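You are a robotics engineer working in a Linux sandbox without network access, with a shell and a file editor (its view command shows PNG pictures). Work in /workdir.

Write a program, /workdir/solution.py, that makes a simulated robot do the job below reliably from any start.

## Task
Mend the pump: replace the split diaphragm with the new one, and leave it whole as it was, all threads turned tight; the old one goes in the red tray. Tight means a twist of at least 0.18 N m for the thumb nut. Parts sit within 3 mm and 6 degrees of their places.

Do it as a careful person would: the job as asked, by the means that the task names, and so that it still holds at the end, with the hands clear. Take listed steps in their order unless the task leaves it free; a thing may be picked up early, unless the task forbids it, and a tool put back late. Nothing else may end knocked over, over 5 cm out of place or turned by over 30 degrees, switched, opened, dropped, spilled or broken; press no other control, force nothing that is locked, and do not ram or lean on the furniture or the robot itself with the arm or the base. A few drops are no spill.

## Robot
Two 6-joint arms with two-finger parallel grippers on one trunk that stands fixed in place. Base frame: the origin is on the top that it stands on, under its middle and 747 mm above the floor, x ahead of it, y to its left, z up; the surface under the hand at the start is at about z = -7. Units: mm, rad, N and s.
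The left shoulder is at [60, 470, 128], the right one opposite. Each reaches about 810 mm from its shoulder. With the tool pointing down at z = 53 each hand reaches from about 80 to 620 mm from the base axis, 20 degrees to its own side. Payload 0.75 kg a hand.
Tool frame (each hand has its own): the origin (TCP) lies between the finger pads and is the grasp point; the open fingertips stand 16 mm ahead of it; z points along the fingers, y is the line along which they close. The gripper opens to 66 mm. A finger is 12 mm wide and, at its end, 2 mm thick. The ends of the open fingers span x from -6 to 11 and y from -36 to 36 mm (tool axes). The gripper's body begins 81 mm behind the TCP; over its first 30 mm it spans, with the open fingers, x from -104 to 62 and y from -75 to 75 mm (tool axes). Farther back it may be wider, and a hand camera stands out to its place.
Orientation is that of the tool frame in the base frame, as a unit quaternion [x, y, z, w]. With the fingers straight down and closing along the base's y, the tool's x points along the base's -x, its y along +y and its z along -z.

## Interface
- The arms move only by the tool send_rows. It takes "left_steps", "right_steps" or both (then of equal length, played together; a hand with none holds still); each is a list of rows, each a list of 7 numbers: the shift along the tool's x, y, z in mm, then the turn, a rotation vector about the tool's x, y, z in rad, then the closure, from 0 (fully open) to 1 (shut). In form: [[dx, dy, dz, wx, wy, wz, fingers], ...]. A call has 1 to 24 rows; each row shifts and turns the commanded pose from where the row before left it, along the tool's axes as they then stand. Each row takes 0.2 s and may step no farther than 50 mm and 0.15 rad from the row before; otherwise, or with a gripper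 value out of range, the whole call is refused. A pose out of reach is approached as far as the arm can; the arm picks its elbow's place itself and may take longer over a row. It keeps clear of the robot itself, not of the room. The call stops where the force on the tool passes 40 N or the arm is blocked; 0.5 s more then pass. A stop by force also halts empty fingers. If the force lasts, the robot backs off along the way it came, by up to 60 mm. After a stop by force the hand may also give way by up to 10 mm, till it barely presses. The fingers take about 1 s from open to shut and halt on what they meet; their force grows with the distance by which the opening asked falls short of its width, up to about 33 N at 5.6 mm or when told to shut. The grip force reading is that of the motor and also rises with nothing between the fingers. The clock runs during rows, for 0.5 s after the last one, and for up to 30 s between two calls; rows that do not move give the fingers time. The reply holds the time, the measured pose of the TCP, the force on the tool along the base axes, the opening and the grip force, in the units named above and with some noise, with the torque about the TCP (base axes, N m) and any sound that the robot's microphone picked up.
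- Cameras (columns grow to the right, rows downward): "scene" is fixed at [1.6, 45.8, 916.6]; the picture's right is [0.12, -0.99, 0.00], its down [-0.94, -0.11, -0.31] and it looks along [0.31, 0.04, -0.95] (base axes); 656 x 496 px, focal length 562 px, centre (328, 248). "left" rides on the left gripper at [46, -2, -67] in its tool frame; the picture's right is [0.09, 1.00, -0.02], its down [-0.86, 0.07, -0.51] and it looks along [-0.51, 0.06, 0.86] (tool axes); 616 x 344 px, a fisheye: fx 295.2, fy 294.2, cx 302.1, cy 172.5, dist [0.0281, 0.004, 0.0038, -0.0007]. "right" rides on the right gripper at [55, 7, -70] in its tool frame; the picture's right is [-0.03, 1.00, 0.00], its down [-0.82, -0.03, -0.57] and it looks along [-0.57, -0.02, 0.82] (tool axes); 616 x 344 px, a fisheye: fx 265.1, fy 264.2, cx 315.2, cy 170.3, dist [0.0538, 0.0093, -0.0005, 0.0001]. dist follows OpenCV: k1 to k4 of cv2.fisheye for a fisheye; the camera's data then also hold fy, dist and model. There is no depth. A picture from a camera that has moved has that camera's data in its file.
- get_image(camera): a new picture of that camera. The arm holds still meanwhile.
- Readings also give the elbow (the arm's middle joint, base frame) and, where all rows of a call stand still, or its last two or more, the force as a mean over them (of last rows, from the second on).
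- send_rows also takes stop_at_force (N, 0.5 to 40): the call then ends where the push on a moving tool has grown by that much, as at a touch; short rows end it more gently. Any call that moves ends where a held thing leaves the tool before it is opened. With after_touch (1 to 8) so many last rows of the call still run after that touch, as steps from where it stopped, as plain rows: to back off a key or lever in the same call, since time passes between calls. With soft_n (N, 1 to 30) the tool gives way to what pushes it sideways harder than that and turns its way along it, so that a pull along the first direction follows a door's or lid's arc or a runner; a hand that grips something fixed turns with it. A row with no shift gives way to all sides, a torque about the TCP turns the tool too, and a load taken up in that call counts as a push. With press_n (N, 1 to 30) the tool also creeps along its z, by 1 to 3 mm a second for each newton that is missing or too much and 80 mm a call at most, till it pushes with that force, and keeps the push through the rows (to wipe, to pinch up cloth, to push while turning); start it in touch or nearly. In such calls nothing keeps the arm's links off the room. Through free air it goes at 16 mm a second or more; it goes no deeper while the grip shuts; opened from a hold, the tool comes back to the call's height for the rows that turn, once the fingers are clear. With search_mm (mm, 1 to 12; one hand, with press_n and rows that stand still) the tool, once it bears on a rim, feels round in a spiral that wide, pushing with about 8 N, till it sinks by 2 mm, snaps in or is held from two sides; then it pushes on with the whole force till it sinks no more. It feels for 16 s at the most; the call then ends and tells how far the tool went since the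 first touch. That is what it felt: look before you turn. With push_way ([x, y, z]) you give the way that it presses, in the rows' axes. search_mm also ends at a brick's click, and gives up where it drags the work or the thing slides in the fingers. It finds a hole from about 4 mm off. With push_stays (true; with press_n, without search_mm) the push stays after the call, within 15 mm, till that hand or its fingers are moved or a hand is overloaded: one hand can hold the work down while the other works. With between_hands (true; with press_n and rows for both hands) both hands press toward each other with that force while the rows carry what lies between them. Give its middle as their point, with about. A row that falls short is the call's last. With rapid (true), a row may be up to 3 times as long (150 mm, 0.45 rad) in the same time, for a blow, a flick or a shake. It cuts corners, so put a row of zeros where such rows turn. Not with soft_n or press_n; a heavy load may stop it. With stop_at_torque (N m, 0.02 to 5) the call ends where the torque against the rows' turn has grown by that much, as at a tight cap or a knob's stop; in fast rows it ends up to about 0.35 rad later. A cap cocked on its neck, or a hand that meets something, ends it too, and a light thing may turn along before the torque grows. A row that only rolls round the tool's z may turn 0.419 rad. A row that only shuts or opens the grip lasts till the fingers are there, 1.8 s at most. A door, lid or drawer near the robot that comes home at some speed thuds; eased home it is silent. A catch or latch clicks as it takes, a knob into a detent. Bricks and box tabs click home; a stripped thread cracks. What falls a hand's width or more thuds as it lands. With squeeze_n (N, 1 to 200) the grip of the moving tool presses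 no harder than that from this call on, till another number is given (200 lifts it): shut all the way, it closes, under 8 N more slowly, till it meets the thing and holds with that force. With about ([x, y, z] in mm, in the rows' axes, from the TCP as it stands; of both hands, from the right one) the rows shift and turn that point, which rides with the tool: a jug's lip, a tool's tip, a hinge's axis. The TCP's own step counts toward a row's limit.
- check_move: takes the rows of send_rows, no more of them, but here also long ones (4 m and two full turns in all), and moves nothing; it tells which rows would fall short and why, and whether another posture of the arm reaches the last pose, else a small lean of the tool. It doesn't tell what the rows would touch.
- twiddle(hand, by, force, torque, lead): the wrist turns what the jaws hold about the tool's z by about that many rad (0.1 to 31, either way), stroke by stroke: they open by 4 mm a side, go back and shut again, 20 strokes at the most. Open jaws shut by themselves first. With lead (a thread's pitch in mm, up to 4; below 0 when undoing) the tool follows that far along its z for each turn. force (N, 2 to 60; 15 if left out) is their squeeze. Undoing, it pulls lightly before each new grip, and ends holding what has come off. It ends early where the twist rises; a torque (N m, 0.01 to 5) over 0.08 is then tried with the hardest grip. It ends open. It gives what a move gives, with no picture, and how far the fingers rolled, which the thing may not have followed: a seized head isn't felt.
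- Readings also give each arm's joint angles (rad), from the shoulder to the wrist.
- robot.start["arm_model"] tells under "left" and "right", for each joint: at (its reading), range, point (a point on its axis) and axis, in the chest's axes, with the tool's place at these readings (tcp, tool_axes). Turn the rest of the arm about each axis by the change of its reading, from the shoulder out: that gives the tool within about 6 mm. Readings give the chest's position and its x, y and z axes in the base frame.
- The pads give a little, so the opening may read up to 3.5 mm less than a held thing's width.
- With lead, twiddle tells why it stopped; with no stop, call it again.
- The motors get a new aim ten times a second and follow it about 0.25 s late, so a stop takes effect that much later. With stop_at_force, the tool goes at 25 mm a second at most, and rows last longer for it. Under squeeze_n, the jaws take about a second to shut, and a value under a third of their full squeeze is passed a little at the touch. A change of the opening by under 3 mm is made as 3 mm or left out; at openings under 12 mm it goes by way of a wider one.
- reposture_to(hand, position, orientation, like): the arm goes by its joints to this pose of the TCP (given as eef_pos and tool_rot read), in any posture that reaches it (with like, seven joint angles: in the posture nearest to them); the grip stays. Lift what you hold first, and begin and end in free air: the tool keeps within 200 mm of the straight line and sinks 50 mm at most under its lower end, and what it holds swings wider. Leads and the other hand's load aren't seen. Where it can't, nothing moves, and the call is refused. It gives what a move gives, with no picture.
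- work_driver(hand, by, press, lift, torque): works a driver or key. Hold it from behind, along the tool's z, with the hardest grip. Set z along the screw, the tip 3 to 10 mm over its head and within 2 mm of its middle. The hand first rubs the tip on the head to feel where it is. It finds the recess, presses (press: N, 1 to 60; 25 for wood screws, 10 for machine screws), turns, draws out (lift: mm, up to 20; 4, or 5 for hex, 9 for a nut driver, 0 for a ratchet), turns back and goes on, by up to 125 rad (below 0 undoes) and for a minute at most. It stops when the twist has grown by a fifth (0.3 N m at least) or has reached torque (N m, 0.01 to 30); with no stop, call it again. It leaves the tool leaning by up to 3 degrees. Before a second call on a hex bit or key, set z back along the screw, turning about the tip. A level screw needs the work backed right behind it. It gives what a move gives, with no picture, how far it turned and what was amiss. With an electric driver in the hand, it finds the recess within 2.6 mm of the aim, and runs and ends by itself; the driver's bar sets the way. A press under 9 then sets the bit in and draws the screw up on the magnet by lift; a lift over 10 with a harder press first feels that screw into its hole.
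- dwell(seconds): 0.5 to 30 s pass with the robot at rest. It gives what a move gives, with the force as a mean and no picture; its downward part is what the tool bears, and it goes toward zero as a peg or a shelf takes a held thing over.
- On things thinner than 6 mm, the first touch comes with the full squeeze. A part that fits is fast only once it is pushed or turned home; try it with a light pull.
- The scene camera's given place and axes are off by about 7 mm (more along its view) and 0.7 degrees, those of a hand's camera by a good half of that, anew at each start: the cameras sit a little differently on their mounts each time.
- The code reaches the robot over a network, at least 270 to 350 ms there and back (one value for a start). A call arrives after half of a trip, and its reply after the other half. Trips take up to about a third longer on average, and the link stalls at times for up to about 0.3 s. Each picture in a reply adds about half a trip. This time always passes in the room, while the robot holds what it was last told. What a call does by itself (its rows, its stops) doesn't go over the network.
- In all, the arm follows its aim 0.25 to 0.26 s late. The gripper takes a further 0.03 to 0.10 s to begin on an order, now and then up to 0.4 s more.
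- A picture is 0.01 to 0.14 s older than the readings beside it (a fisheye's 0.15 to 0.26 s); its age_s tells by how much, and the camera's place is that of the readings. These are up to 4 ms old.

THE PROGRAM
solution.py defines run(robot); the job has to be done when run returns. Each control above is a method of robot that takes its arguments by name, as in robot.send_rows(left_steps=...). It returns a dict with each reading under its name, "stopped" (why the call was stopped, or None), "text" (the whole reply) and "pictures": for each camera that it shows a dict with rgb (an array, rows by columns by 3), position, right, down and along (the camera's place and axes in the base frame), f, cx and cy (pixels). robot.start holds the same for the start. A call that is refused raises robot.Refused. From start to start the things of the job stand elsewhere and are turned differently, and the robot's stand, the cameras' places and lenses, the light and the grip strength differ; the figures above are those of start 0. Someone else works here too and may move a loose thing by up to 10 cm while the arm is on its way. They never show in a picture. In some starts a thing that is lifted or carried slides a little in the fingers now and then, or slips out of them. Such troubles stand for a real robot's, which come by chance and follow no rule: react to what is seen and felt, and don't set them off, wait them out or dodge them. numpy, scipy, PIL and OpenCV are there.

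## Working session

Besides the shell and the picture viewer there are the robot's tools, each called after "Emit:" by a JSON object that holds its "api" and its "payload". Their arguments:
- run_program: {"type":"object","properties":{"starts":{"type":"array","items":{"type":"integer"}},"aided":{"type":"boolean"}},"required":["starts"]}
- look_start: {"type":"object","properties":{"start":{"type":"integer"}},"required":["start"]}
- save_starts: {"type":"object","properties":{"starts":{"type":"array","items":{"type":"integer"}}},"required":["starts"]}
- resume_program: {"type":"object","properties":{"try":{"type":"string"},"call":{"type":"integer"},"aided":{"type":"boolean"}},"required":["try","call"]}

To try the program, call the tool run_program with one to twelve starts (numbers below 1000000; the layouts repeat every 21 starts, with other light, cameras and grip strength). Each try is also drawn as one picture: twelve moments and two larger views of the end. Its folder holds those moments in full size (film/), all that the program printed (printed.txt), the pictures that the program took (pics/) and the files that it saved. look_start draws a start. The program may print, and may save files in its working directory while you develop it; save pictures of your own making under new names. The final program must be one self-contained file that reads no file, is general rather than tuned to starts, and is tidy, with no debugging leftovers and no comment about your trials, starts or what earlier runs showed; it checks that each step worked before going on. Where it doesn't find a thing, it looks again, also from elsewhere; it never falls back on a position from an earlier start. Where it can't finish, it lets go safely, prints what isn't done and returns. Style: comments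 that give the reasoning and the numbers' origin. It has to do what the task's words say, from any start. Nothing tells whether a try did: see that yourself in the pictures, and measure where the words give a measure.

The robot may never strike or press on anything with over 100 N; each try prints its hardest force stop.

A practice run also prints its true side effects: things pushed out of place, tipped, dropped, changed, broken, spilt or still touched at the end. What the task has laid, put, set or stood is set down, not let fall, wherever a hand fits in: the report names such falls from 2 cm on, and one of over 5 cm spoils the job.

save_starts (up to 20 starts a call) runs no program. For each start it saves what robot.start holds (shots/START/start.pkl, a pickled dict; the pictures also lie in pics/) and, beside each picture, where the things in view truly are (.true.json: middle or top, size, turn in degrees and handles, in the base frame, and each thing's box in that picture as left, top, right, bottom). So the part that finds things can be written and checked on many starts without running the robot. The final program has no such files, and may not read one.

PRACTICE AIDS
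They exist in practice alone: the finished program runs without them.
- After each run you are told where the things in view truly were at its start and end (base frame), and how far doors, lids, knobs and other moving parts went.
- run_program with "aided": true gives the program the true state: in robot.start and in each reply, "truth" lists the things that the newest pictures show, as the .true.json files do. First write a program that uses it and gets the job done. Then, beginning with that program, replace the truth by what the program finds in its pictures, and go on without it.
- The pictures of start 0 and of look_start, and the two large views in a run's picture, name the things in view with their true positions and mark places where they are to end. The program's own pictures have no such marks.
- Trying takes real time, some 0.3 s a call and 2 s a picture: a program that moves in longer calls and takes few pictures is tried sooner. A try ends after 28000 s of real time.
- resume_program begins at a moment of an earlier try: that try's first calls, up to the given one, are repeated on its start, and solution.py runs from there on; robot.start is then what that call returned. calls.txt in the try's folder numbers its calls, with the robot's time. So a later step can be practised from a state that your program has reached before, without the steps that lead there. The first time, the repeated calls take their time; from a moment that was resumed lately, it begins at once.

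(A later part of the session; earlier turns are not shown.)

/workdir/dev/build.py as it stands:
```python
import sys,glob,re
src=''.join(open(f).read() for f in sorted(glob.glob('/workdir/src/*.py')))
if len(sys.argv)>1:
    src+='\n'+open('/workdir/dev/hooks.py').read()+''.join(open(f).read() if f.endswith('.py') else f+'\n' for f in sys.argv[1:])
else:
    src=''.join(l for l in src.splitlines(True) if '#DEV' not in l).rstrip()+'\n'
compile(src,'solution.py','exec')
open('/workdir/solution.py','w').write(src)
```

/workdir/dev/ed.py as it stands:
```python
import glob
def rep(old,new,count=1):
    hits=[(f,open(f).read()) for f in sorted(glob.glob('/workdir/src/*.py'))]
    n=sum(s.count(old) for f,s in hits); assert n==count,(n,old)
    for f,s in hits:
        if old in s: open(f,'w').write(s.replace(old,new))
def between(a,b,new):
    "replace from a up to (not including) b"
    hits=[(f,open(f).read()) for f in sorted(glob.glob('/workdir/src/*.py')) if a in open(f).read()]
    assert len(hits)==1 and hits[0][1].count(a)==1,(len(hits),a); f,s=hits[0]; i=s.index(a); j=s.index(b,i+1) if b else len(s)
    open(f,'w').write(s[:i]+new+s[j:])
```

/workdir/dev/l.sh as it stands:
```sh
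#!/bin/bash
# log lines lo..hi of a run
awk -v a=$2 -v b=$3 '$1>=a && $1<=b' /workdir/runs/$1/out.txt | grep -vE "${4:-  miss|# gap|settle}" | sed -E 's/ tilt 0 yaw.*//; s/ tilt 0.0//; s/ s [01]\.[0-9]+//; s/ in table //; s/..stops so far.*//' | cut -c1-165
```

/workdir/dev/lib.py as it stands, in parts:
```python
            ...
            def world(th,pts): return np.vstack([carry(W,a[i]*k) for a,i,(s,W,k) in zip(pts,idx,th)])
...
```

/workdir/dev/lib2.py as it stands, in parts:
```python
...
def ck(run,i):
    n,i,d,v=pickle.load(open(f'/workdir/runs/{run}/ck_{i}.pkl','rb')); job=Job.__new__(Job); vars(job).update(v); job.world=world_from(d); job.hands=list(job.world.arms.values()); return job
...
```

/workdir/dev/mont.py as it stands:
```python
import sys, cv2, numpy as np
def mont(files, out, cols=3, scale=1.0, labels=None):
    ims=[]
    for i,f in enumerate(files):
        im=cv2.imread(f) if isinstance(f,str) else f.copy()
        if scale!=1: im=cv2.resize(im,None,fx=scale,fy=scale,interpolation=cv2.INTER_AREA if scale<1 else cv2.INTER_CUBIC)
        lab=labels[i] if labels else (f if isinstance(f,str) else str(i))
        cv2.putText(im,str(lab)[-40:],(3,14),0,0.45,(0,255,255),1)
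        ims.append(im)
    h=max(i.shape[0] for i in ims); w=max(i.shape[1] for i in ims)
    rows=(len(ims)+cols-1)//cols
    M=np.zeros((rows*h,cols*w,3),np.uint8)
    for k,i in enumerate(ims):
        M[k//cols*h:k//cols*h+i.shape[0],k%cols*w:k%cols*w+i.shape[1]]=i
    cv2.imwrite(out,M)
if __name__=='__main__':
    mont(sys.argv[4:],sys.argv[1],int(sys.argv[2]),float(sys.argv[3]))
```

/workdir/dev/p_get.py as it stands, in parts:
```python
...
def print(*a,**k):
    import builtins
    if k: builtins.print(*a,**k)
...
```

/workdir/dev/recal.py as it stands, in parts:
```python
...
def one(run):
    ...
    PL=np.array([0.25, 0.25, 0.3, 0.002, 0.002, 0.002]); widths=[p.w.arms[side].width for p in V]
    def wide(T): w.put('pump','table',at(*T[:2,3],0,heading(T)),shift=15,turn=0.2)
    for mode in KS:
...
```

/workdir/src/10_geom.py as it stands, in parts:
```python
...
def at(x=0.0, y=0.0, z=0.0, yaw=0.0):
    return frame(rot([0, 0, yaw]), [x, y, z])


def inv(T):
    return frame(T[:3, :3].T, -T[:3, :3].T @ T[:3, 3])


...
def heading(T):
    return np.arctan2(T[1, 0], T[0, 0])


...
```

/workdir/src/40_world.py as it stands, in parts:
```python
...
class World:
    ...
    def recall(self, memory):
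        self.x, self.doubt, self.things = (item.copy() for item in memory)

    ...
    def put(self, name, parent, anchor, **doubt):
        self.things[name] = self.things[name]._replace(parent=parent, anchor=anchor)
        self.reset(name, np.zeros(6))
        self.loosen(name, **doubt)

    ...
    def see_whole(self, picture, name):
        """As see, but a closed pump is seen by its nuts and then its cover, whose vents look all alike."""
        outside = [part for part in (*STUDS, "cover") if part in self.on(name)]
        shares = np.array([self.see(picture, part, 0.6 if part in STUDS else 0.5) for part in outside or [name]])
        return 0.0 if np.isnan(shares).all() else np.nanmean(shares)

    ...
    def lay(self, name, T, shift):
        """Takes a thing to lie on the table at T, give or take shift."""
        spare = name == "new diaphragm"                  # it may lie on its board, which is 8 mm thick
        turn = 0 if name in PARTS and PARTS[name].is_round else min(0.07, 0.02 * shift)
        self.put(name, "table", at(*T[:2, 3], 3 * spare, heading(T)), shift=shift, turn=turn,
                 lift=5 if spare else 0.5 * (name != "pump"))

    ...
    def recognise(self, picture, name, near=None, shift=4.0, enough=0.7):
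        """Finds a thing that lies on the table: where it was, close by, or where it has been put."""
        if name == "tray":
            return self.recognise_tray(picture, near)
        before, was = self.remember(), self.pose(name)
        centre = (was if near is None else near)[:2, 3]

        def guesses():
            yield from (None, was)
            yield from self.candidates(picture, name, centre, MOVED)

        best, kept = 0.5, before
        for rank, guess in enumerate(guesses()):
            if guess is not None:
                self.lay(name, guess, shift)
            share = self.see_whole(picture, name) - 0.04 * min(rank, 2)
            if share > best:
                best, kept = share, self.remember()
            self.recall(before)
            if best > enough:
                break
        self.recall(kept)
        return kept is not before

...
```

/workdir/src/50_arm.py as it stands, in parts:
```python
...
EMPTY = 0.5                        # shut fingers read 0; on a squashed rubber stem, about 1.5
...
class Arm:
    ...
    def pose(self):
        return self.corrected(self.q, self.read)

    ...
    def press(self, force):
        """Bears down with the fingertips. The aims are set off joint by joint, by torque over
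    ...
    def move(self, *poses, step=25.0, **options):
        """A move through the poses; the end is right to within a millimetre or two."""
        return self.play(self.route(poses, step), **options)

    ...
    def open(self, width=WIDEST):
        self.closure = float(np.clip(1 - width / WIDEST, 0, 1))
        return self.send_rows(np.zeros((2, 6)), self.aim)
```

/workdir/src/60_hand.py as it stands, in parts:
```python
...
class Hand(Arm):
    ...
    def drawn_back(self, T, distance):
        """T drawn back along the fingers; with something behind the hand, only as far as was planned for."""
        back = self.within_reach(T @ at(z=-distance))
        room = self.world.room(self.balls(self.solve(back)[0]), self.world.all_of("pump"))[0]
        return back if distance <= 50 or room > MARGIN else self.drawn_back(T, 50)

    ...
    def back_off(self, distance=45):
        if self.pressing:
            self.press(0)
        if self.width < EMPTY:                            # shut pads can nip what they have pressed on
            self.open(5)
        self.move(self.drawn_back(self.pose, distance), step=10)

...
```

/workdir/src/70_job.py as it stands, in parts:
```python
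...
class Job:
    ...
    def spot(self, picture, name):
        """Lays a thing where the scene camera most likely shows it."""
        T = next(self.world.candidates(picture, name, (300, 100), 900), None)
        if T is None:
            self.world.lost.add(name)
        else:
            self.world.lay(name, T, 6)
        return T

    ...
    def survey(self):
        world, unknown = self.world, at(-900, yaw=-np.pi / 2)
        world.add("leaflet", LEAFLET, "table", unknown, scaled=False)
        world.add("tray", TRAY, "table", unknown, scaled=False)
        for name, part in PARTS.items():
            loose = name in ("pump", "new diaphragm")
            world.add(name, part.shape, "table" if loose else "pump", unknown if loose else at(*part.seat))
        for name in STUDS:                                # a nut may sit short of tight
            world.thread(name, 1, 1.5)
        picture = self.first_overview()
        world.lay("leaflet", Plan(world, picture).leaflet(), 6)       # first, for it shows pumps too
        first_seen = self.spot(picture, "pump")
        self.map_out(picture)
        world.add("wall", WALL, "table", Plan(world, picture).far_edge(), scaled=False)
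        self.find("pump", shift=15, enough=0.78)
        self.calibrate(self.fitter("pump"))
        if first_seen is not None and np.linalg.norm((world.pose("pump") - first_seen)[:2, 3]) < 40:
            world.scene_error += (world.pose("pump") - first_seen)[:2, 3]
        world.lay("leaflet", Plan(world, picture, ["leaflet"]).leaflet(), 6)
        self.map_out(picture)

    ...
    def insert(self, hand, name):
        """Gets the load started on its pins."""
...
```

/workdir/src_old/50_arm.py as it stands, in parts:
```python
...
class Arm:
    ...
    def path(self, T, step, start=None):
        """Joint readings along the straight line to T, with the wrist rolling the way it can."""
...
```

```bash
cd /workdir && for r in 067_start709 065_start653; do n=$(grep "STEP 13" runs/$r/out.txt | cut -d' ' -f1); L=$(bash dev/l.sh $r $n $((n+24)) | grep "see pump" | cut -d' ' -f1 | uniq | tr '\n' ','); python3 dev/bundle.py $r "[(6,14,16,18,20,22,24),($L)]" $(python3 -c "
exec(open('/workdir/dev/lib2.py').read()); print(ck('$r',16).world.size)"); done
```

```text
[ -0.      0.005   0.004  -0.001  -0.023   0.023  -0.      0.      0.     -2.747  -0.607   1.993  -0.007  -0.001  -0.001 -10.371]
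6 0.84 [-0.1 -0.1  0.3] [-0.002  0.007  0.001] [ 1.15  0.34  1.4  -0.    1.52 -0.  ]
14 0.97 [-0.1  0.3  0.7] [ 0.     0.008 -0.001] [1.03 0.33 1.27 0.1  1.57 0.04]
16 0.92 [ 0.   0.3 -0.3] [-0.007  0.001 -0.003] [ 1.1   0.1   1.76 -0.01  1.    0.05]
18 0.89 [ 0.1 -0.2  0.2] [ 0.003 -0.004 -0.   ] [1.04 0.32 1.47 0.08 1.3  1.49]
20 0.95 [ 0.2 -0.2  0.2] [-0.005 -0.002  0.002] [0.98 0.66 0.81 0.19 1.91 1.51]
22 0.98 [ 0.1 -0.1  0.5] [-0.001 -0.004  0.001] [ 1.09  0.46  1.25 -0.    1.55  2.75]
24 0.95 [-0.2 -0.  -0.1] [0.005 0.005 0.   ] [ 1.09  0.07  1.77 -0.    1.    2.76]
439 0.89 [-0.4 -0.  -0.5] [-0.009 -0.007 -0.004] [ 1.12  0.28  1.57 -0.1   1.33 -0.31]
441 0.71 [ 0.7  0.2 -0.8] [-0.     0.015  0.   ] [0.98 0.2  1.69 0.08 1.21 1.07]
443 0.71 [-0.3  0.5  0. ] [ 0.003 -0.011  0.   ] [1.08 0.54 1.15 0.1  1.48 1.08]
445 0.71 [ 0.1 -0.9 -0.8] [ 0.002 -0.003  0.018] [ 1.21  0.57  1.12 -0.1   1.49 -0.34]
457 0.82 [ 0.1 -0.1  0.1] [ 0.006 -0.    -0.001] [ 1.17  0.01  2.   -0.07  1.23 -1.49]
[-0.    -0.003 -0.002 -0.017 -0.035  0.02  -0.    -0.    -0.    -3.507  2.261  3.8   -0.002 -0.002 -0.001 -5.098]
6 0.97 [ 0.1 -0.2  0.5] [0.004 0.009 0.   ] [ 1.15  0.21  1.58 -0.01  1.26 -0.02]
14 0.97 [-0.1 -0.1  0.9] [-0.001  0.014 -0.   ] [ 1.15  0.46  1.05  0.    1.78 -0.04]
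16 0.99 [-0.1  0.1  0.4] [0.003 0.008 0.   ] [ 1.13  0.1   1.76  0.02  1.04 -0.06]
18 0.92 [-0.1 -0.  -0.1] [ 0.001 -0.001 -0.   ] [ 1.11  0.44  1.28  0.12  1.47 -1.28]
20 0.9 [ 0.2 -0.   0.2] [-0.003 -0.008  0.002] [ 1.27  0.77  0.63 -0.19  2.02 -1.57]
22 0.88 [ 0.   0.3 -0. ] [ 0.012 -0.006 -0.001] [ 1.24  0.33  1.46 -0.06  1.33 -2.69]
24 0.94 [-0.  -0.   0.2] [-0.006 -0.003 -0.   ] [ 1.07  0.7   0.79  0.2   1.91 -2.45]
486 0.85 [ 0.2 -0.3 -0.3] [-0.     0.001  0.004] [ 1.18  0.28  1.56 -0.09  1.35 -0.35]
488 0.69 [ 0.2  0.5 -0.4] [0.001 0.018 0.   ] [1.06 0.16 1.73 0.09 1.22 1.05]
490 0.69 [-1.1 -0.4 -1.1] [ 0.022 -0.009 -0.007] [1.11 0.53 1.17 0.12 1.5  1.06]
492 0.76 [ 0.2  0.4 -0.2] [-0.004  0.005 -0.007] [ 1.22  0.59  1.05 -0.08  1.54 -0.38]
504 0.51 [-0.1 -0.  -0.3] [-0.007 -0.008  0.007] [1.39 0.43 1.38 0.12 1.35 0.17]
```

```bash
cd /workdir && cp bak/src_067/60_hand.py src/60_hand.py && cp bak/src_067/70_job.py src/70_job.py && grep -n "\.lay(" src/*.py | cut -c1-150; python3 - <<'E'
import sys; sys.path.insert(0,'dev')
from ed import *
rep('''            self.press(0)
        self.move(self.drawn_back(self.pose, distance), step=10)''','''            self.press(0)
        if self.width < EMPTY:                            # shut pads can nip what they have pressed on
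            self.open(5)
        self.move(self.drawn_back(self.pose, distance), step=10)''')
rep("else min(0.07, 0.02 * shift)","else np.interp(shift, (0, 3.5, 12, 15), (0, 0.07, 0.07, 0.2))")
rep("self.world.lay(name, T, 6)\n        return T","self.world.lay(name, T, 15)                   # glare can hide half of it\n        return T")
rep('''            share = self.see_whole(picture, name) - 0.04 * min(rank, 2)
''','''            start, share = self.pose(name), self.see_whole(picture, name)
            found = self.pose(name)
            if share > 0.4 and abs(heading(inv(start) @ found)) > 0.05:      # too far for a linear filter
                self.recall(before)
                self.lay(name, found, shift)
                share = self.see_whole(picture, name)
            share -= 0.04 * min(rank, 2)
''')
s=open('dev/recal.py').read()
s=s.replace("    def wide(T): w.put('pump','table',at(*T[:2,3],0,heading(T)),shift=15,turn=0.2)","    def wide(T): w.lay('pump',T,15)")
open('dev/recal.py','w').write(s)
E
time KS="[(0,0),(1,0)]" OMP_NUM_THREADS=1 python3 dev/recal.py 067 065 064 2>&1 | cut -c1-200
```

```text
src/40_world.py:299:            self.lay("tray", T, 4)
src/40_world.py:317:                self.lay(name, guess, shift)
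src/60_hand.py:303:        world.lay(name, world.pose(name), 1.5)
src/70_job.py:47:            self.world.lay(name, T, 6)
src/70_job.py:148:        world.lay("leaflet", Plan(world, picture).leaflet(), 6)       # first, for it shows pumps too
src/70_job.py:156:        world.lay("leaflet", Plan(world, picture, ["leaflet"]).leaflet(), 6)
src/70_job.py:347:            world.lay("pump", place, 1)
src/70_job.py:482:                world.lay(name, world.pose(name) @ at(yaw=np.pi), 2)
067_start693 l 6  0.001  0.014  1.0 | 6  0.001  0.013  1.0
067_start704 l 6 -0.001  0.027  1.7 | 6 -0.000  0.027  1.6
067_start705 l 6 -0.003 -0.050  0.8 | 6 -0.004 -0.050  0.8
067_start706 l 6 -0.007 -0.065  0.3 | 6 -0.006 -0.063  0.4
067_start707 l 6  0.008 -0.018  0.5 | 6  0.005 -0.019  0.5
067_start708 l 6 -0.003  0.046  1.0 | 6 -0.000  0.045  1.0
067_start709 l 6  0.011  0.025  3.1 | 6  0.004  0.026  3.5
067_start710 l 6 -0.001 -0.011  1.5 | 6 -0.001 -0.011  1.5
067_start711 l 6  0.001 -0.011  0.5 | 6  0.001 -0.011  3.3
067_start712 l 6 -0.005 -0.023  0.9 | 6 -0.004 -0.021  0.9
067_start713 l 6 -0.002  0.042  0.5 | 6 -0.001  0.043  0.5
067_start719 l 6  0.004  0.073  1.0 | 6  0.003  0.074  1.0
065_start642 l 6 -0.002 -0.049  0.6 | 6 -0.002 -0.049  0.6
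065_start651 l 6  0.001  0.010  1.4 | 6  0.001  0.009  1.4
065_start652 l 6 -0.005  0.007  1.1 | 6 -0.002  0.006  1.1
065_start653 l 6 -0.000  0.028  3.8 | 6 -0.000  0.027  4.8
065_start654 l 6 -0.003 -0.010  0.5 | 6 -0.003 -0.008  0.6
065_start655 l 6  0.000  0.049  1.4 | 6  0.001  0.049  1.4
065_start656 l 6  0.004  0.080  0.7 | 6  0.004  0.080  0.7
065_start657 l 6  0.003  0.023  0.8 | 6  0.003  0.024  0.8
065_start658 l 6 -0.001  0.037  0.8 | 6 -0.000  0.038  0.8
065_start659 l 6  0.002 -0.001  4.0 | 6  0.000 -0.000  3.9
065_start673 l 6 -0.008  0.008  0.9 | 6 -0.004  0.006  0.9
065_start680 l 6  0.004  0.001  0.9 | 6  0.001  0.001  0.8
064_start639 l 6 -0.001 -0.037  0.7 | 6 -0.000 -0.037  0.8
064_start640 l 6 -0.003 -0.019  0.5 | 6 -0.001 -0.019  0.5
064_start641 l 6  0.017  0.034  1.8 | 6  0.004  0.040  2.6
None
064_start643 l 6  0.003 -0.061  0.8 | 6 -0.002 -0.063  0.6
064_start644 l 6  0.012 -0.011  2.6 | 6  0.000 -0.014  2.7
064_start645 l 6  0.000  0.044  1.3 | 6  0.001  0.044  1.4
064_start646 l 6  0.002  0.034  1.6 | 6  0.002  0.033  1.6
064_start647 l 6 -0.001 -0.013  0.9 | 6 -0.001 -0.013  0.9
064_start648 l 6 -0.001 -0.004  1.2 | 6 -0.000 -0.004  1.1
064_start649 l 6 -0.006 -0.038  2.1 | 6 -0.006 -0.038  2.2
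064_start650 l 6  0.002  0.038  1.4 | 6  0.007  0.039  1.3
real	1m3.072s
user	2m0.166s
sys	0m2.761s
```

```bash
cd /workdir && python3 - <<'E'
import sys; sys.path.insert(0,'dev')
from ed import *
rep("np.interp(shift, (0, 3.5, 12, 15), (0, 0.07, 0.07, 0.2))","min(0.2, 0.02 * shift)")
E
cat > /tmp/c.py <<'E'
exec(open('/workdir/dev/lib2.py').read())
import re
np.set_printoptions(precision=0,suppress=True,linewidth=200)
for r in sys.argv[1:]:
  for d in sorted(glob.glob(f'/workdir/runs/{r}_*')):
    run=os.path.basename(d); txt=open(d+'/out.txt').read()
    try: w=ck(run,2).world
    except Exception: continue
    S=[(float(m[1]),np.array([float(m[2]),float(m[3])]),float(m[4])) for m in re.finditer(r'^[2-5] # search ([\d.]+) \[ *([-\d.]+) +([-\d.]+) *\] ([-\d.]+)',txt,re.M)]
    if len(S)<3: print(run,'few',len(S)); continue
    w1=ck(run,1).world; P=w1.pose('pump'); dy=(np.degrees(heading(P))-S[0][2]+90)%180-90
    e=w.pose('new diaphragm')[:2,3]-S[2][1]
    print(run,S[0][0],'dyaw',round(dy),'err',w.scene_error,'diaph',e,round(np.linalg.norm(e-w.scene_error)))
E
python3 /tmp/c.py 064 065 066 067 | sort -k2,2
```

```text
067_start709 0.31 dyaw 15 err [ 10. -15.] diaph [ 5. -1.] 15
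066_start700 0.32 dyaw 31 err [ 36. -17.] diaph [ 5. -6.] 33
066_start702 0.34 dyaw 38 err [0. 0.] diaph [-4. -8.] 9
065_start653 0.36 dyaw 0 err [ 3. -1.] diaph [1. 2.] 5
067_start712 0.37 dyaw 13 err [-7.  8.] diaph [-183.  572.] 591
064_start642 0.42 dyaw -64 err [0. 0.] diaph [-35. 387.] 388
065_start656 0.42 dyaw -1 err [ 8. -8.] diaph [-0. -6.] 9
067_start704 0.46 dyaw 2 err [ 0. -1.] diaph [ 0. -0.] 1
067_start708 0.49 dyaw 0 err [ 2. -1.] diaph [-6. -4.] 8
065_start651 0.53 dyaw 0 err [ 2. -9.] diaph [ 6. -8.] 4
066_start697 0.53 dyaw -1 err [-7. -9.] diaph [-1. -7.] 7
064_start643 0.54 dyaw 22 err [-10.  -6.] diaph [-170.  284.] 332
065_start680 0.59 dyaw 0 err [11.  7.] diaph [11.  5.] 3
067_start719 0.6 dyaw -1 err [-4.  5.] diaph [-5.  2.] 4
065_start655 0.64 dyaw -4 err [ 1. -8.] diaph [13. -5.] 13
064_start649 0.65 dyaw 22 err [ 8. 12.] diaph [-46. 238.] 232
065_start642 0.65 dyaw 7 err [-2. -3.] diaph [-18. -42.] 42
064_start641 0.66 dyaw 41 err [17. 12.] diaph [-189.  233.] 302
064_start646 0.66 dyaw -5 err [ 4. -3.] diaph [-277.  205.] 349
064_start647 0.66 dyaw 25 err [4. 0.] diaph [-143.  312.] 345
064_start650 0.66 dyaw -57 err [-6. -1.] diaph [-95. 176.] 198
066_start695 0.66 dyaw 0 err [9. 8.] diaph [ 7. 12.] 5
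066_start696 0.66 dyaw -1 err [ 2. -9.] diaph [  0. -10.] 2
065_start658 0.67 dyaw 4 err [-2. -2.] diaph [-9. -7.] 8
066_start701 0.67 dyaw 0 err [7. 5.] diaph [3. 0.] 6
067_start711 0.67 dyaw 0 err [0. 7.] diaph [ 4. 11.] 6
065_start654 0.68 dyaw 2 err [7. 6.] diaph [ 6. 10.] 4
065_start659 0.68 dyaw -1 err [10.  6.] diaph [8. 2.] 4
066_start659 0.68 dyaw -1 err [10.  6.] diaph [9. 2.] 3
066_start693 0.68 dyaw 0 err [ 2. -7.] diaph [ 6. -1.] 7
067_start693 0.68 dyaw 0 err [ 3. -7.] diaph [ 7. -1.] 7
064_start645 0.69 dyaw -73 err [12. -2.] diaph [-81. 172.] 198
065_start652 0.69 dyaw 2 err [-1. -7.] diaph [-74. 740.] 751
064_start639 0.7 dyaw -2 err [-4.  5.] diaph [-185.  157.] 236
064_start640 0.7 dyaw 3 err [ 1. -5.] diaph [-144.  228.] 275
064_start648 0.7 dyaw 11 err [-6. -4.] diaph [-174.  142.] 222
065_start673 0.71 dyaw -3 err [ 9. -1.] diaph [11.  5.] 6
066_start703 0.72 dyaw -1 err [-5.  3.] diaph [-10.   6.] 6
064_start644 0.73 dyaw 70 err [-24.  -5.] diaph [-108.   98.] 133
067_start705 0.73 dyaw 0 err [-1. -3.] diaph [-8. -5.] 7
066_start698 0.77 dyaw -1 err [-4.  9.] diaph [-3.  6.] 2
066_start694 0.78 dyaw -2 err [-3. -6.] diaph [-4. -4.] 2
067_start706 0.78 dyaw -2 err [-0.  4.] diaph [-5.  3.] 5
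067_start710 0.78 dyaw 2 err [-3.  6.] diaph [-3. 10.] 3
066_start699 0.79 dyaw 0 err [-1.  2.] diaph [-4. -2.] 5
065_start657 0.8 dyaw 0 err [1. 2.] diaph [ 4. -4.] 6
067_start707 0.8 dyaw -3 err [-16.  -2.] diaph [-6.  2.] 11
067_start713 0.82 dyaw -1 err [-3. -3.] diaph [-7. -5.] 4
```

```bash
cd /workdir && python3 - <<'E'
import sys; sys.path.insert(0,'dev')
from ed import *
rep('''        if first_seen is not None and np.linalg.norm((world.pose("pump") - first_seen)[:2, 3]) < 40:
            world.scene_error += (world.pose("pump") - first_seen)[:2, 3]
''','''        if first_seen is not None:                        # a small miss is the scene camera's own
            miss = world.pose("pump") - first_seen
            if np.hypot(*miss[:2, 3]) < 30 and np.hypot(*miss[:2, 0]) < 0.1:
                world.scene_error = miss[:2, 3]
''')
E
ls runs/072_start712/pics/*scene.png | head -4; python3 dev/mont.py view/a.jpg 3 0.9 $(ls runs/072_start712/pics/*scene.png | head -2) $(ls runs/065_start652/pics/*scene.png | sed -n 2p)
```

```text
runs/072_start712/pics/000_scene.png
runs/072_start712/pics/005_scene.png
runs/072_start712/pics/010_scene.png
runs/072_start712/pics/036_scene.png
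```

View /workdir/view/a.jpg

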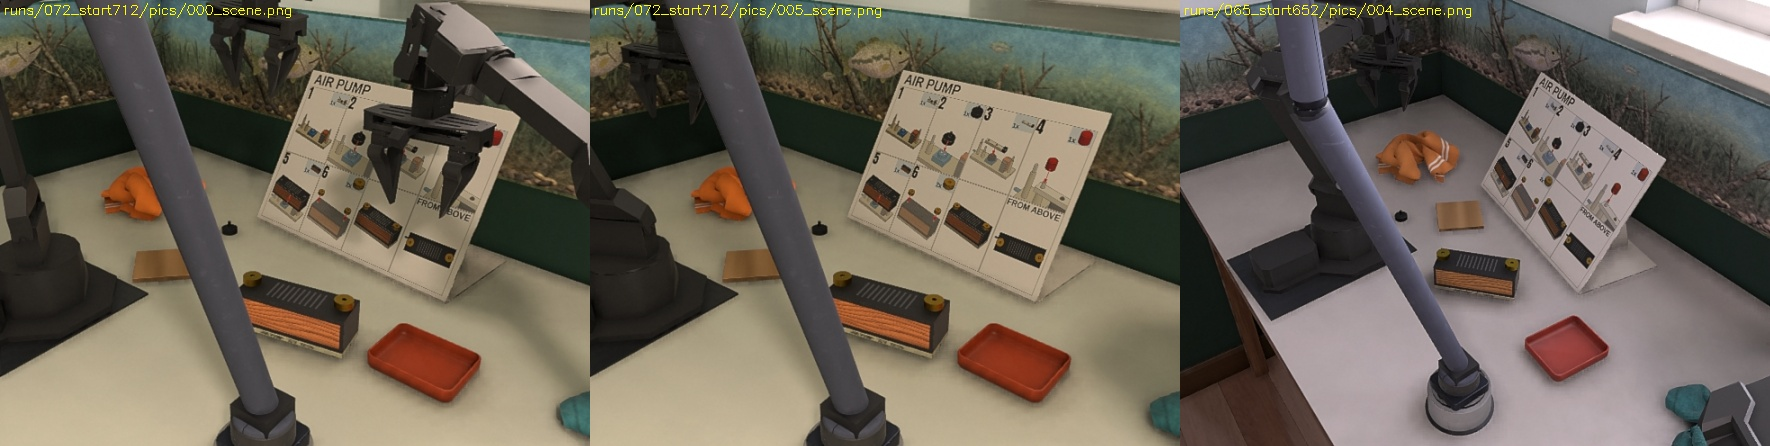

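```bash
cd /workdir && python3 dev/build.py "MAXFAIL=14" && cp -r src bak/src_073 && KS="[(0,0)]" OMP_NUM_THREADS=1 python3 dev/recal.py 066 067_start709 067_start712 2>&1 | cut -c1-200
```

```text
066_start659 l 6  0.003 -0.001  0.9
066_start693 l 6  0.002  0.018  0.6
066_start694 l 6 -0.001  0.010  0.4
066_start695 l 6  0.007  0.026  1.3
066_start696 l 6 -0.001 -0.009  0.7
066_start697 l 6  0.015  0.028  0.6
066_start698 l 6  0.004  0.080  1.2
066_start699 l 6  0.002  0.010  1.6
066_start700 l 6  0.003  0.037  1.5
066_start701 l 6 -0.000  0.000  0.5
066_start702 l 6 -0.004 -0.042  0.6
066_start703 l 6  0.000 -0.012  0.7
067_start709 l 6  0.011  0.025  3.3
067_start712 l 6 -0.005 -0.023  0.4
```

Emit:
{"api": "run_program", "payload": {"starts": [714,715,716,717,718,720,721,722,723,724,725,726]}}

```text
start 714: the program ran to its end; ended at 1745 s after 806 calls; force stops 0; side effects: none; picture: runs/073_start714/film.png
truly, at the start (base frame, mm): air pump middle [225.0, 37.0, 27.0], turned -74.0 degrees; pump cover middle [226.0, 32.0, 27.0], turned -74.0 degrees; new diaphragm middle [301.0, 301.0, 4.0], turned 143.0 degrees; thumb nut middle [208.0, 93.0, 57.0], turned -32.0 degrees; thumb nut middle [244.0, -30.0, 58.0], turned -79.0 degrees; scrap top [379.0, -33.0, -3.0], turned 60.0 degrees; red tray middle [379.0, -33.0, 3.0], turned 60.0 degrees; spares board middle [410.0, 329.0, -3.0], turned -56.0 degrees; air pump leaflet middle [590.0, 83.0, 126.0], turned -101.0 degrees; teal t-shirt middle [295.0, -407.0, 28.0], its own corners (two of the hem, then the upper outer ends) [[305.0, -471.0, -6.0], [271.0, -411.0, -6.0], [329.0, -307.0, -6.0], [338.0, -393.0, -6.0]], the middle of its top edge [319.0, -397.0, 70.0], 17%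 lying open; orange towel middle [527.0, 546.0, 14.0], its own corners [[438.0, 576.0, -6.0], [459.0, 478.0, -6.0], [515.0, 425.0, -4.0], [633.0, 597.0, -6.0]], 23% lying open
truly, at the end (base frame, mm): air pump middle [219.0, 43.0, 27.0], turned -76.0 degrees; pump cover middle [219.0, 39.0, 27.0], turned -76.0 degrees; thumb nut middle [205.0, 100.0, 56.0], turned -41.0 degrees; thumb nut middle [235.0, -24.0, 56.0], turned -148.0 degrees; split diaphragm middle [374.0, -30.0, 7.0], turned -166.0 degrees; scrap top [379.0, -33.0, -3.0], turned 60.0 degrees; teal t-shirt middle [295.0, -407.0, 28.0], its own corners (two of the hem, then the upper outer ends) [[305.0, -471.0, -6.0], [271.0, -411.0, -6.0], [329.0, -307.0, -6.0], [338.0, -393.0, -6.0]], the middle of its top edge [319.0, -397.0, 70.0], 17% lying open; orange towel middle [527.0, 546.0, 14.0], its own corners [[438.0, 576.0, -6.0], [459.0, 478.0, -6.0], [515.0, 425.0, -4.0], [633.0, 597.0, -6.0]], 23% lying open; spares board middle [410.0, 329.0, -3.0], turned -56.0 degrees; temple leaflet middle [153.0, -945.0, 126.0], turned -103.0 degrees; sponge filter leaflet middle [352.0, -992.0, 126.0], turned -103.0 degrees
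533 the near nut has moved
The pump is mended, both nuts are tight, and the old diaphragm is in the tray.

start 715: the program ran to its end; ended at 2962 s after 1255 calls; force stops 0; side effects: none; picture: runs/073_start715/film.png
truly, at the start (base frame, mm): air pump middle [193.0, 204.0, 32.0], turned -52.0 degrees; pump cover middle [197.0, 199.0, 33.0], turned -52.0 degrees; new diaphragm middle [204.0, 479.0, 8.0], turned 135.0 degrees; thumb nut middle [156.0, 252.0, 63.0], turned 58.0 degrees; thumb nut middle [238.0, 147.0, 65.0], turned 143.0 degrees; scrap top [213.0, -28.0, 1.0], turned 173.0 degrees; teal t-shirt middle [290.0, -323.0, 32.0], its own corners (two of the hem, then the upper outer ends) [[311.0, -385.0, -2.0], [267.0, -331.0, -2.0], [307.0, -218.0, -2.0], [331.0, -301.0, -2.0]], the middle of its top edge [313.0, -309.0, 74.0], 17% lying open; spares board middle [309.0, 401.0, 1.0], turned -122.0 degrees; air pump leaflet middle [472.0, 240.0, 130.0], turned -103.0 degrees; orange towel middle [356.0, 656.0, 18.0], its own corners [[263.0, 670.0, -2.0], [300.0, 578.0, -2.0], [364.0, 535.0, 0.0], [452.0, 724.0, -2.0]], 23% lying open; sponge filter leaflet middle [447.0, -890.0, 130.0], turned -93.0 degrees
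truly, at the end (base frame, mm): air pump middle [192.0, 205.0, 32.0], turned -53.0 degrees; pump cover middle [196.0, 200.0, 33.0], turned -53.0 degrees; thumb nut middle [155.0, 254.0, 63.0], turned 89.0 degrees; thumb nut middle [235.0, 147.0, 63.0], turned -51.0 degrees; split diaphragm middle [217.0, -42.0, 12.0], turned 64.0 degrees; scrap top [212.0, -32.0, 1.0], turned 170.0 degrees; orange towel middle [356.0, 656.0, 18.0], its own corners [[263.0, 670.0, -2.0], [300.0, 578.0, -2.0], [364.0, 535.0, 0.0], [452.0, 724.0, -2.0]], 23% lying open; spares board middle [309.0, 401.0, 1.0], turned -122.0 degrees; teal t-shirt middle [290.0, -323.0, 32.0], its own corners (two of the hem, then the upper outer ends) [[311.0, -385.0, -2.0], [267.0, -331.0, -2.0], [307.0, -218.0, -2.0], [331.0, -301.0, -2.0]], the middle of its top edge [317.0, -309.0, 69.0], 17% lying open; temple leaflet middle [243.0, -878.0, 130.0], turned -93.0 degrees; sponge filter leaflet middle [447.0, -890.0, 130.0], turned -93.0 degrees; air pump leaflet middle [472.0, 240.0, 130.0], turned -103.0 degrees
467 the far nut does not get to the end of its thread
525 the far nut does not come up with the fingers
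567 the far nut does not come up with the fingers
626 the far nut does not come up with the fingers
665 the far nut does not come up with the fingers
The pump is mended, both nuts are tight, and the old diaphragm is in the tray.

start 716: the program ran to its end; ended at 1938 s after 867 calls; force stops 0; side effects: none; picture: runs/073_start716/film.png
truly, at the start (base frame, mm): 
truly, at the end (base frame, mm): 
182 the near nut does not get to the end of its thread
The pump is mended, both nuts are tight, and the old diaphragm is in the tray.

start 717: the program ran to its end; ended at 1717 s after 767 calls; force stops 0; side effects: none; picture: runs/073_start717/film.png
truly, at the start (base frame, mm): air pump middle [290.0, 70.0, 28.0], turned -164.0 degrees; pump cover middle [284.0, 69.0, 28.0], turned -164.0 degrees; new diaphragm middle [310.0, 224.0, 5.0], turned 176.0 degrees; thumb nut middle [346.0, 86.0, 58.0], turned -70.0 degrees; thumb nut middle [223.0, 51.0, 58.0], turned 131.0 degrees; scrap top [299.0, -142.0, -2.0], turned -5.0 degrees; spares board middle [503.0, 204.0, -2.0], turned 46.0 degrees; red tray middle [299.0, -142.0, 4.0], turned -5.0 degrees; air pump leaflet middle [522.0, -106.0, 127.0], turned -105.0 degrees; orange towel middle [509.0, 469.0, 15.0], its own corners [[420.0, 495.0, -5.0], [443.0, 399.0, -5.0], [501.0, 348.0, -3.0], [614.0, 523.0, -5.0]], 23% lying open
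truly, at the end (base frame, mm): air pump middle [287.0, 76.0, 28.0], turned -162.0 degrees; pump cover middle [283.0, 75.0, 28.0], turned -162.0 degrees; thumb nut middle [343.0, 94.0, 57.0], turned 88.0 degrees; thumb nut middle [221.0, 54.0, 57.0], turned -97.0 degrees; split diaphragm middle [296.0, -140.0, 8.0], turned -145.0 degrees; scrap top [299.0, -142.0, -2.0], turned -5.0 degrees; teal t-shirt middle [308.0, -492.0, 29.0], its own corners (two of the hem, then the upper outer ends) [[321.0, -555.0, -5.0], [284.0, -497.0, -5.0], [340.0, -390.0, -5.0], [352.0, -476.0, -5.0]], the middle of its top edge [333.0, -480.0, 71.0], 17% lying open; orange towel middle [509.0, 469.0, 15.0], its own corners [[420.0, 495.0, -5.0], [443.0, 399.0, -5.0], [501.0, 348.0, -3.0], [614.0, 523.0, -5.0]], 23% lying open
402 the lever is not where it was
The pump is mended, both nuts are tight, and the old diaphragm is in the tray.

start 718: the program ran to its end; ended at 1640 s after 751 calls; force stops 0; side effects: none; picture: runs/073_start718/film.png
truly, at the start (base frame, mm): air pump middle [333.0, 75.0, 33.0], turned -81.0 degrees; pump cover middle [334.0, 68.0, 34.0], turned -81.0 degrees; new diaphragm middle [366.0, 321.0, 14.0], turned 157.0 degrees; thumb nut middle [323.0, 139.0, 67.0], turned 104.0 degrees; thumb nut middle [345.0, -3.0, 69.0], turned -66.0 degrees; scrap top [386.0, -107.0, -1.0], turned -65.0 degrees; air pump leaflet middle [522.0, 223.0, 128.0], turned -81.0 degrees; red tray middle [386.0, -107.0, 6.0], turned -65.0 degrees; spares board middle [309.0, 310.0, 0.0], turned -64.0 degrees; teal t-shirt middle [446.0, -388.0, 31.0], its own corners (two of the hem, then the upper outer ends) [[482.0, -443.0, -3.0], [426.0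, -402.0, -3.0], [437.0, -282.0, -3.0], [480.0, -357.0, -3.0]], the middle of its top edge [464.0, -369.0, 72.0], 17% lying open; orange towel middle [270.0, 577.0, 17.0], its own corners [[177.0, 568.0, -3.0], [235.0, 487.0, -4.0], [308.0, 462.0, -2.0], [346.0, 667.0, -4.0]], 23% lying open
truly, at the end (base frame, mm): air pump middle [322.0, 78.0, 33.0], turned -83.0 degrees; pump cover middle [322.0, 70.0, 34.0], turned -83.0 degrees; thumb nut middle [315.0, 143.0, 67.0], turned 42.0 degrees; thumb nut middle [332.0, 0.0, 67.0], turned 133.0 degrees; split diaphragm middle [393.0, -105.0, 11.0], turned -18.0 degrees; scrap top [386.0, -107.0, -1.0], turned -65.0 degrees; orange towel middle [270.0, 577.0, 17.0], its own corners [[177.0, 568.0, -3.0], [235.0, 487.0, -4.0], [308.0, 462.0, -2.0], [346.0, 667.0, -4.0]], 23% lying open; teal t-shirt middle [446.0, -388.0, 31.0], its own corners (two of the hem, then the upper outer ends) [[482.0, -443.0, -3.0], [426.0, -402.0, -3.0], [437.0, -282.0, -3.0], [480.0, -357.0, -3.0]], the middle of its top edge [464.0, -369.0, 72.0], 17% lying open; spares board middle [307.0, 309.0, 0.0], turned -65.0 degrees
The pump is mended, both nuts are tight, and the old diaphragm is in the tray.

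start 720: the program ran to its end; ended at 1781 s after 770 calls; force stops 0; side effects: none; picture: runs/073_start720/film.png
truly, at the start (base frame, mm): 
truly, at the end (base frame, mm): 
The pump is mended, both nuts are tight, and the old diaphragm is in the tray.

start 721: the program ran to its end; ended at 1612 s after 739 calls; force stops 0; side effects: none; picture: runs/073_start721/film.png
truly, at the start (base frame, mm): air pump middle [265.0, 68.0, 27.0], turned -103.0 degrees; pump cover middle [263.0, 62.0, 27.0], turned -103.0 degrees; new diaphragm middle [302.0, 238.0, 4.0], turned -36.0 degrees; thumb nut middle [278.0, 125.0, 57.0], turned -103.0 degrees; thumb nut middle [249.0, 0.0, 58.0], turned -40.0 degrees; scrap top [281.0, -104.0, -3.0], turned -86.0 degrees; red tray middle [281.0, -104.0, 3.0], turned -86.0 degrees; air pump leaflet middle [467.0, -25.0, 126.0], turned -96.0 degrees; spares board middle [204.0, 292.0, -3.0], turned -75.0 degrees; teal t-shirt middle [288.0, -443.0, 28.0], its own corners (two of the hem, then the upper outer ends) [[312.0, -503.0, -6.0], [266.0, -452.0, -6.0], [300.0, -337.0, -6.0], [328.0, -419.0, -6.0]], the middle of its top edge [310.0, -427.0, 70.0], 17% lying open
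truly, at the end (base frame, mm): air pump middle [258.0, 74.0, 27.0], turned -100.0 degrees; pump cover middle [258.0, 67.0, 27.0], turned -100.0 degrees; thumb nut middle [269.0, 132.0, 57.0], turned 139.0 degrees; thumb nut middle [246.0, 5.0, 57.0], turned -102.0 degrees; split diaphragm middle [274.0, -95.0, 7.0], turned -71.0 degrees; scrap top [277.0, -100.0, -3.0], turned -86.0 degrees; orange towel middle [306.0, 538.0, 14.0], its own corners [[213.0, 548.0, -6.0], [254.0, 458.0, -6.0], [321.0, 418.0, -4.0], [399.0, 612.0, -6.0]], 23% lying open; teal t-shirt middle [288.0, -443.0, 28.0], its own corners (two of the hem, then the upper outer ends) [[312.0, -503.0, -6.0], [266.0, -452.0, -6.0], [300.0, -337.0, -6.0], [328.0, -419.0, -6.0]], the middle of its top edge [310.0, -427.0, 70.0], 17% lying open; spares board middle [204.0, 292.0, -3.0], turned -75.0 degrees; temple leaflet middle [268.0, -999.0, 126.0], turned -91.0 degrees
377 the new diaphragm has moved
The pump is mended, both nuts are tight, and the old diaphragm is in the tray.

start 722: the program ran to its end; ended at 1887 s after 862 calls; force stops 0; side effects: none; picture: runs/073_start722/film.png
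truly, at the start (base frame, mm): air pump middle [332.0, 339.0, 25.0], turned -95.0 degrees; pump cover middle [332.0, 333.0, 26.0], turned -95.0 degrees; new diaphragm middle [185.0, 330.0, 11.0], turned -173.0 degrees; thumb nut middle [337.0, 397.0, 55.0], turned -95.0 degrees; thumb nut middle [326.0, 270.0, 56.0], turned -163.0 degrees; scrap top [229.0, 9.0, -4.0], turned 56.0 degrees; red tray middle [229.0, 9.0, 2.0], turned 56.0 degrees; air pump leaflet middle [467.0, 138.0, 125.0], turned -96.0 degrees; spares board middle [211.0, 354.0, -4.0], turned -90.0 degrees; orange towel middle [313.0, 648.0, 13.0], its own corners [[221.0, 662.0, -7.0], [257.0, 570.0, -7.0], [322.0, 527.0, -5.0], [409.0, 717.0, -7.0]], 23% lying open; teal t-shirt middle [251.0, -331.0, 27.0], its own corners (two of the hem, then the upper outer ends) [[272.0, -392.0, -7.0], [228.0, -339.0, -7.0], [268.0, -226.0, -7.0], [292.0, -309.0, -7.0]], the middle of its top edge [274.0, -317.0, 69.0], 17% lying open
truly, at the end (base frame, mm): air pump middle [329.0, 341.0, 25.0], turned -95.0 degrees; pump cover middle [329.0, 336.0, 26.0], turned -94.0 degrees; thumb nut middle [333.0, 399.0, 55.0], turned 99.0 degrees; thumb nut middle [323.0, 272.0, 55.0], turned -47.0 degrees; split diaphragm middle [228.0, 11.0, 6.0], turned -158.0 degrees; scrap top [230.0, 9.0, -4.0], turned 56.0 degrees; orange towel middle [313.0, 648.0, 11.0], its own corners [[221.0, 662.0, -7.0], [257.0, 570.0, -7.0], [322.0, 527.0, -5.0], [409.0, 717.0, -7.0]], 23% lying open; teal t-shirt middle [251.0, -331.0, 27.0], its own corners (two of the hem, then the upper outer ends) [[272.0, -392.0, -7.0], [228.0, -339.0, -7.0], [268.0, -226.0, -7.0], [292.0, -309.0, -7.0]], the middle of its top edge [274.0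, -317.0, 69.0], 17% lying open; spares board middle [211.0, 354.0, -4.0], turned -90.0 degrees; temple leaflet middle [206.0, -886.0, 125.0], turned -93.0 degrees; sponge filter leaflet middle [410.0, -897.0, 125.0], turned -93.0 degrees
690 the far nut has moved
The pump is mended, both nuts are tight, and the old diaphragm is in the tray.

start 723: the program ran to its end; ended at 1653 s after 731 calls; force stops 0; side effects: none; picture: runs/073_start723/film.png
truly, at the start (base frame, mm): air pump middle [159.0, 75.0, 36.0], turned -80.0 degrees; pump cover middle [160.0, 69.0, 36.0], turned -80.0 degrees; new diaphragm middle [195.0, 264.0, 18.0], turned 99.0 degrees; thumb nut middle [147.0, 140.0, 69.0], turned -80.0 degrees; thumb nut middle [172.0, -2.0, 70.0], turned -153.0 degrees; scrap top [257.0, -109.0, 1.0], turned 35.0 degrees; air pump leaflet middle [468.0, 150.0, 130.0], turned -78.0 degrees; red tray middle [257.0, -109.0, 8.0], turned 35.0 degrees; spares board middle [210.0, 258.0, 2.0], turned -104.0 degrees; orange towel middle [297.0, 515.0, 19.0], its own corners [[204.0, 517.0, -2.0], [252.0, 430.0, -2.0], [322.0, 397.0, 0.0], [383.0, 597.0, -2.0]], 23% lying open
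truly, at the end (base frame, mm): air pump middle [157.0, 81.0, 36.0], turned -83.0 degrees; pump cover middle [157.0, 75.0, 36.0], turned -84.0 degrees; thumb nut middle [149.0, 147.0, 69.0], turned -165.0 degrees; thumb nut middle [166.0, 3.0, 69.0], turned 123.0 degrees; split diaphragm middle [254.0, -105.0, 13.0], turned -143.0 degrees; scrap top [257.0, -109.0, 1.0], turned 35.0 degrees; orange towel middle [297.0, 515.0, 19.0], its own corners [[204.0, 517.0, -2.0], [252.0, 430.0, -2.0], [322.0, 397.0, 0.0], [383.0, 597.0, -2.0]], 23% lying open; teal t-shirt middle [367.0, -463.0, 32.0], its own corners (two of the hem, then the upper outer ends) [[397.0, -521.0, -1.0], [346.0, -474.0, -1.0], [370.0, -357.0, -1.0], [405.0, -436.0, -2.0]], the middle of its top edge [388.0, -446.0, 74.0], 17% lying open; spares board middle [210.0, 258.0, 2.0], turned -104.0 degrees
524 the near nut is not where it was
The pump is mended, both nuts are tight, and the old diaphragm is in the tray.

start 724: the program ran to its end; ended at 1652 s after 761 calls; force stops 0; side effects: none; picture: runs/073_start724/film.png
truly, at the start (base frame, mm): 
truly, at the end (base frame, mm): air pump middle [237.0, 139.0, 29.0], turned -96.0 degrees; pump cover middle [237.0, 134.0, 29.0], turned -96.0 degrees; thumb nut middle [243.0, 198.0, 58.0], turned -53.0 degrees; thumb nut middle [229.0, 70.0, 59.0], turned -90.0 degrees; split diaphragm middle [299.0, -105.0, 10.0], turned -52.0 degrees; scrap top [303.0, -105.0, -1.0], turned -119.0 degrees; teal t-shirt middle [320.0, -399.0, 30.0], its own corners (two of the hem, then the upper outer ends) [[334.0, -462.0, -4.0], [296.0, -404.0, -4.0], [349.0, -296.0, -4.0], [363.0, -381.0, -4.0]], the middle of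 its top edge [344.0, -387.0, 72.0], 17% lying open; orange towel middle [496.0, 566.0, 16.0], its own corners [[406.0, 591.0, -4.0], [432.0, 495.0, -4.0], [491.0, 445.0, -2.0], [600.0, 624.0, -4.0]], 23% lying open; temple leaflet middle [209.0, -944.0, 128.0], turned -100.0 degrees; sponge filter leaflet middle [411.0, -979.0, 128.0], turned -100.0 degrees
The pump is mended, both nuts are tight, and the old diaphragm is in the tray.

start 725: the program ran to its end; ended at 1612 s after 700 calls; force stops 0; side effects: none; picture: runs/073_start725/film.png
truly, at the start (base frame, mm): 
truly, at the end (base frame, mm): 
The pump is mended, both nuts are tight, and the old diaphragm is in the tray.

start 726: the program ran to its end; ended at 2071 s after 925 calls; force stops 0; side effects: none; picture: runs/073_start726/film.png
truly, at the start (base frame, mm): air pump middle [269.0, 51.0, 38.0], turned -11.0 degrees; pump cover middle [275.0, 49.0, 38.0], turned -11.0 degrees; new diaphragm middle [265.0, 330.0, 20.0], turned -111.0 degrees; thumb nut middle [204.0, 63.0, 71.0], turned -11.0 degrees; thumb nut middle [346.0, 36.0, 72.0], turned -167.0 degrees; scrap top [237.0, -82.0, 4.0], turned -74.0 degrees; red tray middle [237.0, -82.0, 11.0], turned -74.0 degrees; air pump leaflet middle [488.0, 203.0, 132.0], turned -94.0 degrees; spares board middle [275.0, 359.0, 4.0], turned -114.0 degrees; teal t-shirt middle [324.0, -380.0, 35.0], its own corners (two of the hem, then the upper outer ends) [[346.0, -441.0, 1.0], [301.0, -389.0, 1.0], [340.0, -275.0, 1.0], [364.0, -358.0, 1.0]], the middle of its top edge [347.0, -365.0, 76.0], 17% lying open
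truly, at the end (base frame, mm): air pump middle [267.0, 55.0, 38.0], turned -13.0 degrees; pump cover middle [272.0, 55.0, 38.0], turned -13.0 degrees; thumb nut middle [203.0, 70.0, 71.0], turned 66.0 degrees; thumb nut middle [344.0, 38.0, 71.0], turned 174.0 degrees; split diaphragm middle [242.0, -88.0, 16.0], turned 13.0 degrees; scrap top [237.0, -82.0, 4.0], turned -74.0 degrees; orange towel middle [375.0, 599.0, 21.0], its own corners [[283.0, 612.0, 1.0], [320.0, 521.0, 0.0], [386.0, 479.0, 2.0], [470.0, 669.0, 0.0]], 23% lying open; teal t-shirt middle [330.0, -380.0, 32.0], its own corners (two of the hem, then the upper outer ends) [[346.0, -441.0, 1.0], [301.0, -389.0, 1.0], [340.0, -271.0, 1.0], [364.0, -358.0, 1.0]], the middle of its top edge [384.0, -370.0, 41.0], 18% lying open; spares board middle [275.0, 359.0, 4.0], turned -115.0 degrees; temple leaflet middle [285.0, -935.0, 132.0], turned -92.0 degrees; sponge filter leaflet middle [490.0, -944.0, 132.0], turned -92.0 degrees
641 the cover is not where it was
The pump is mended, both nuts are tight, and the old diaphragm is in the tray.
```

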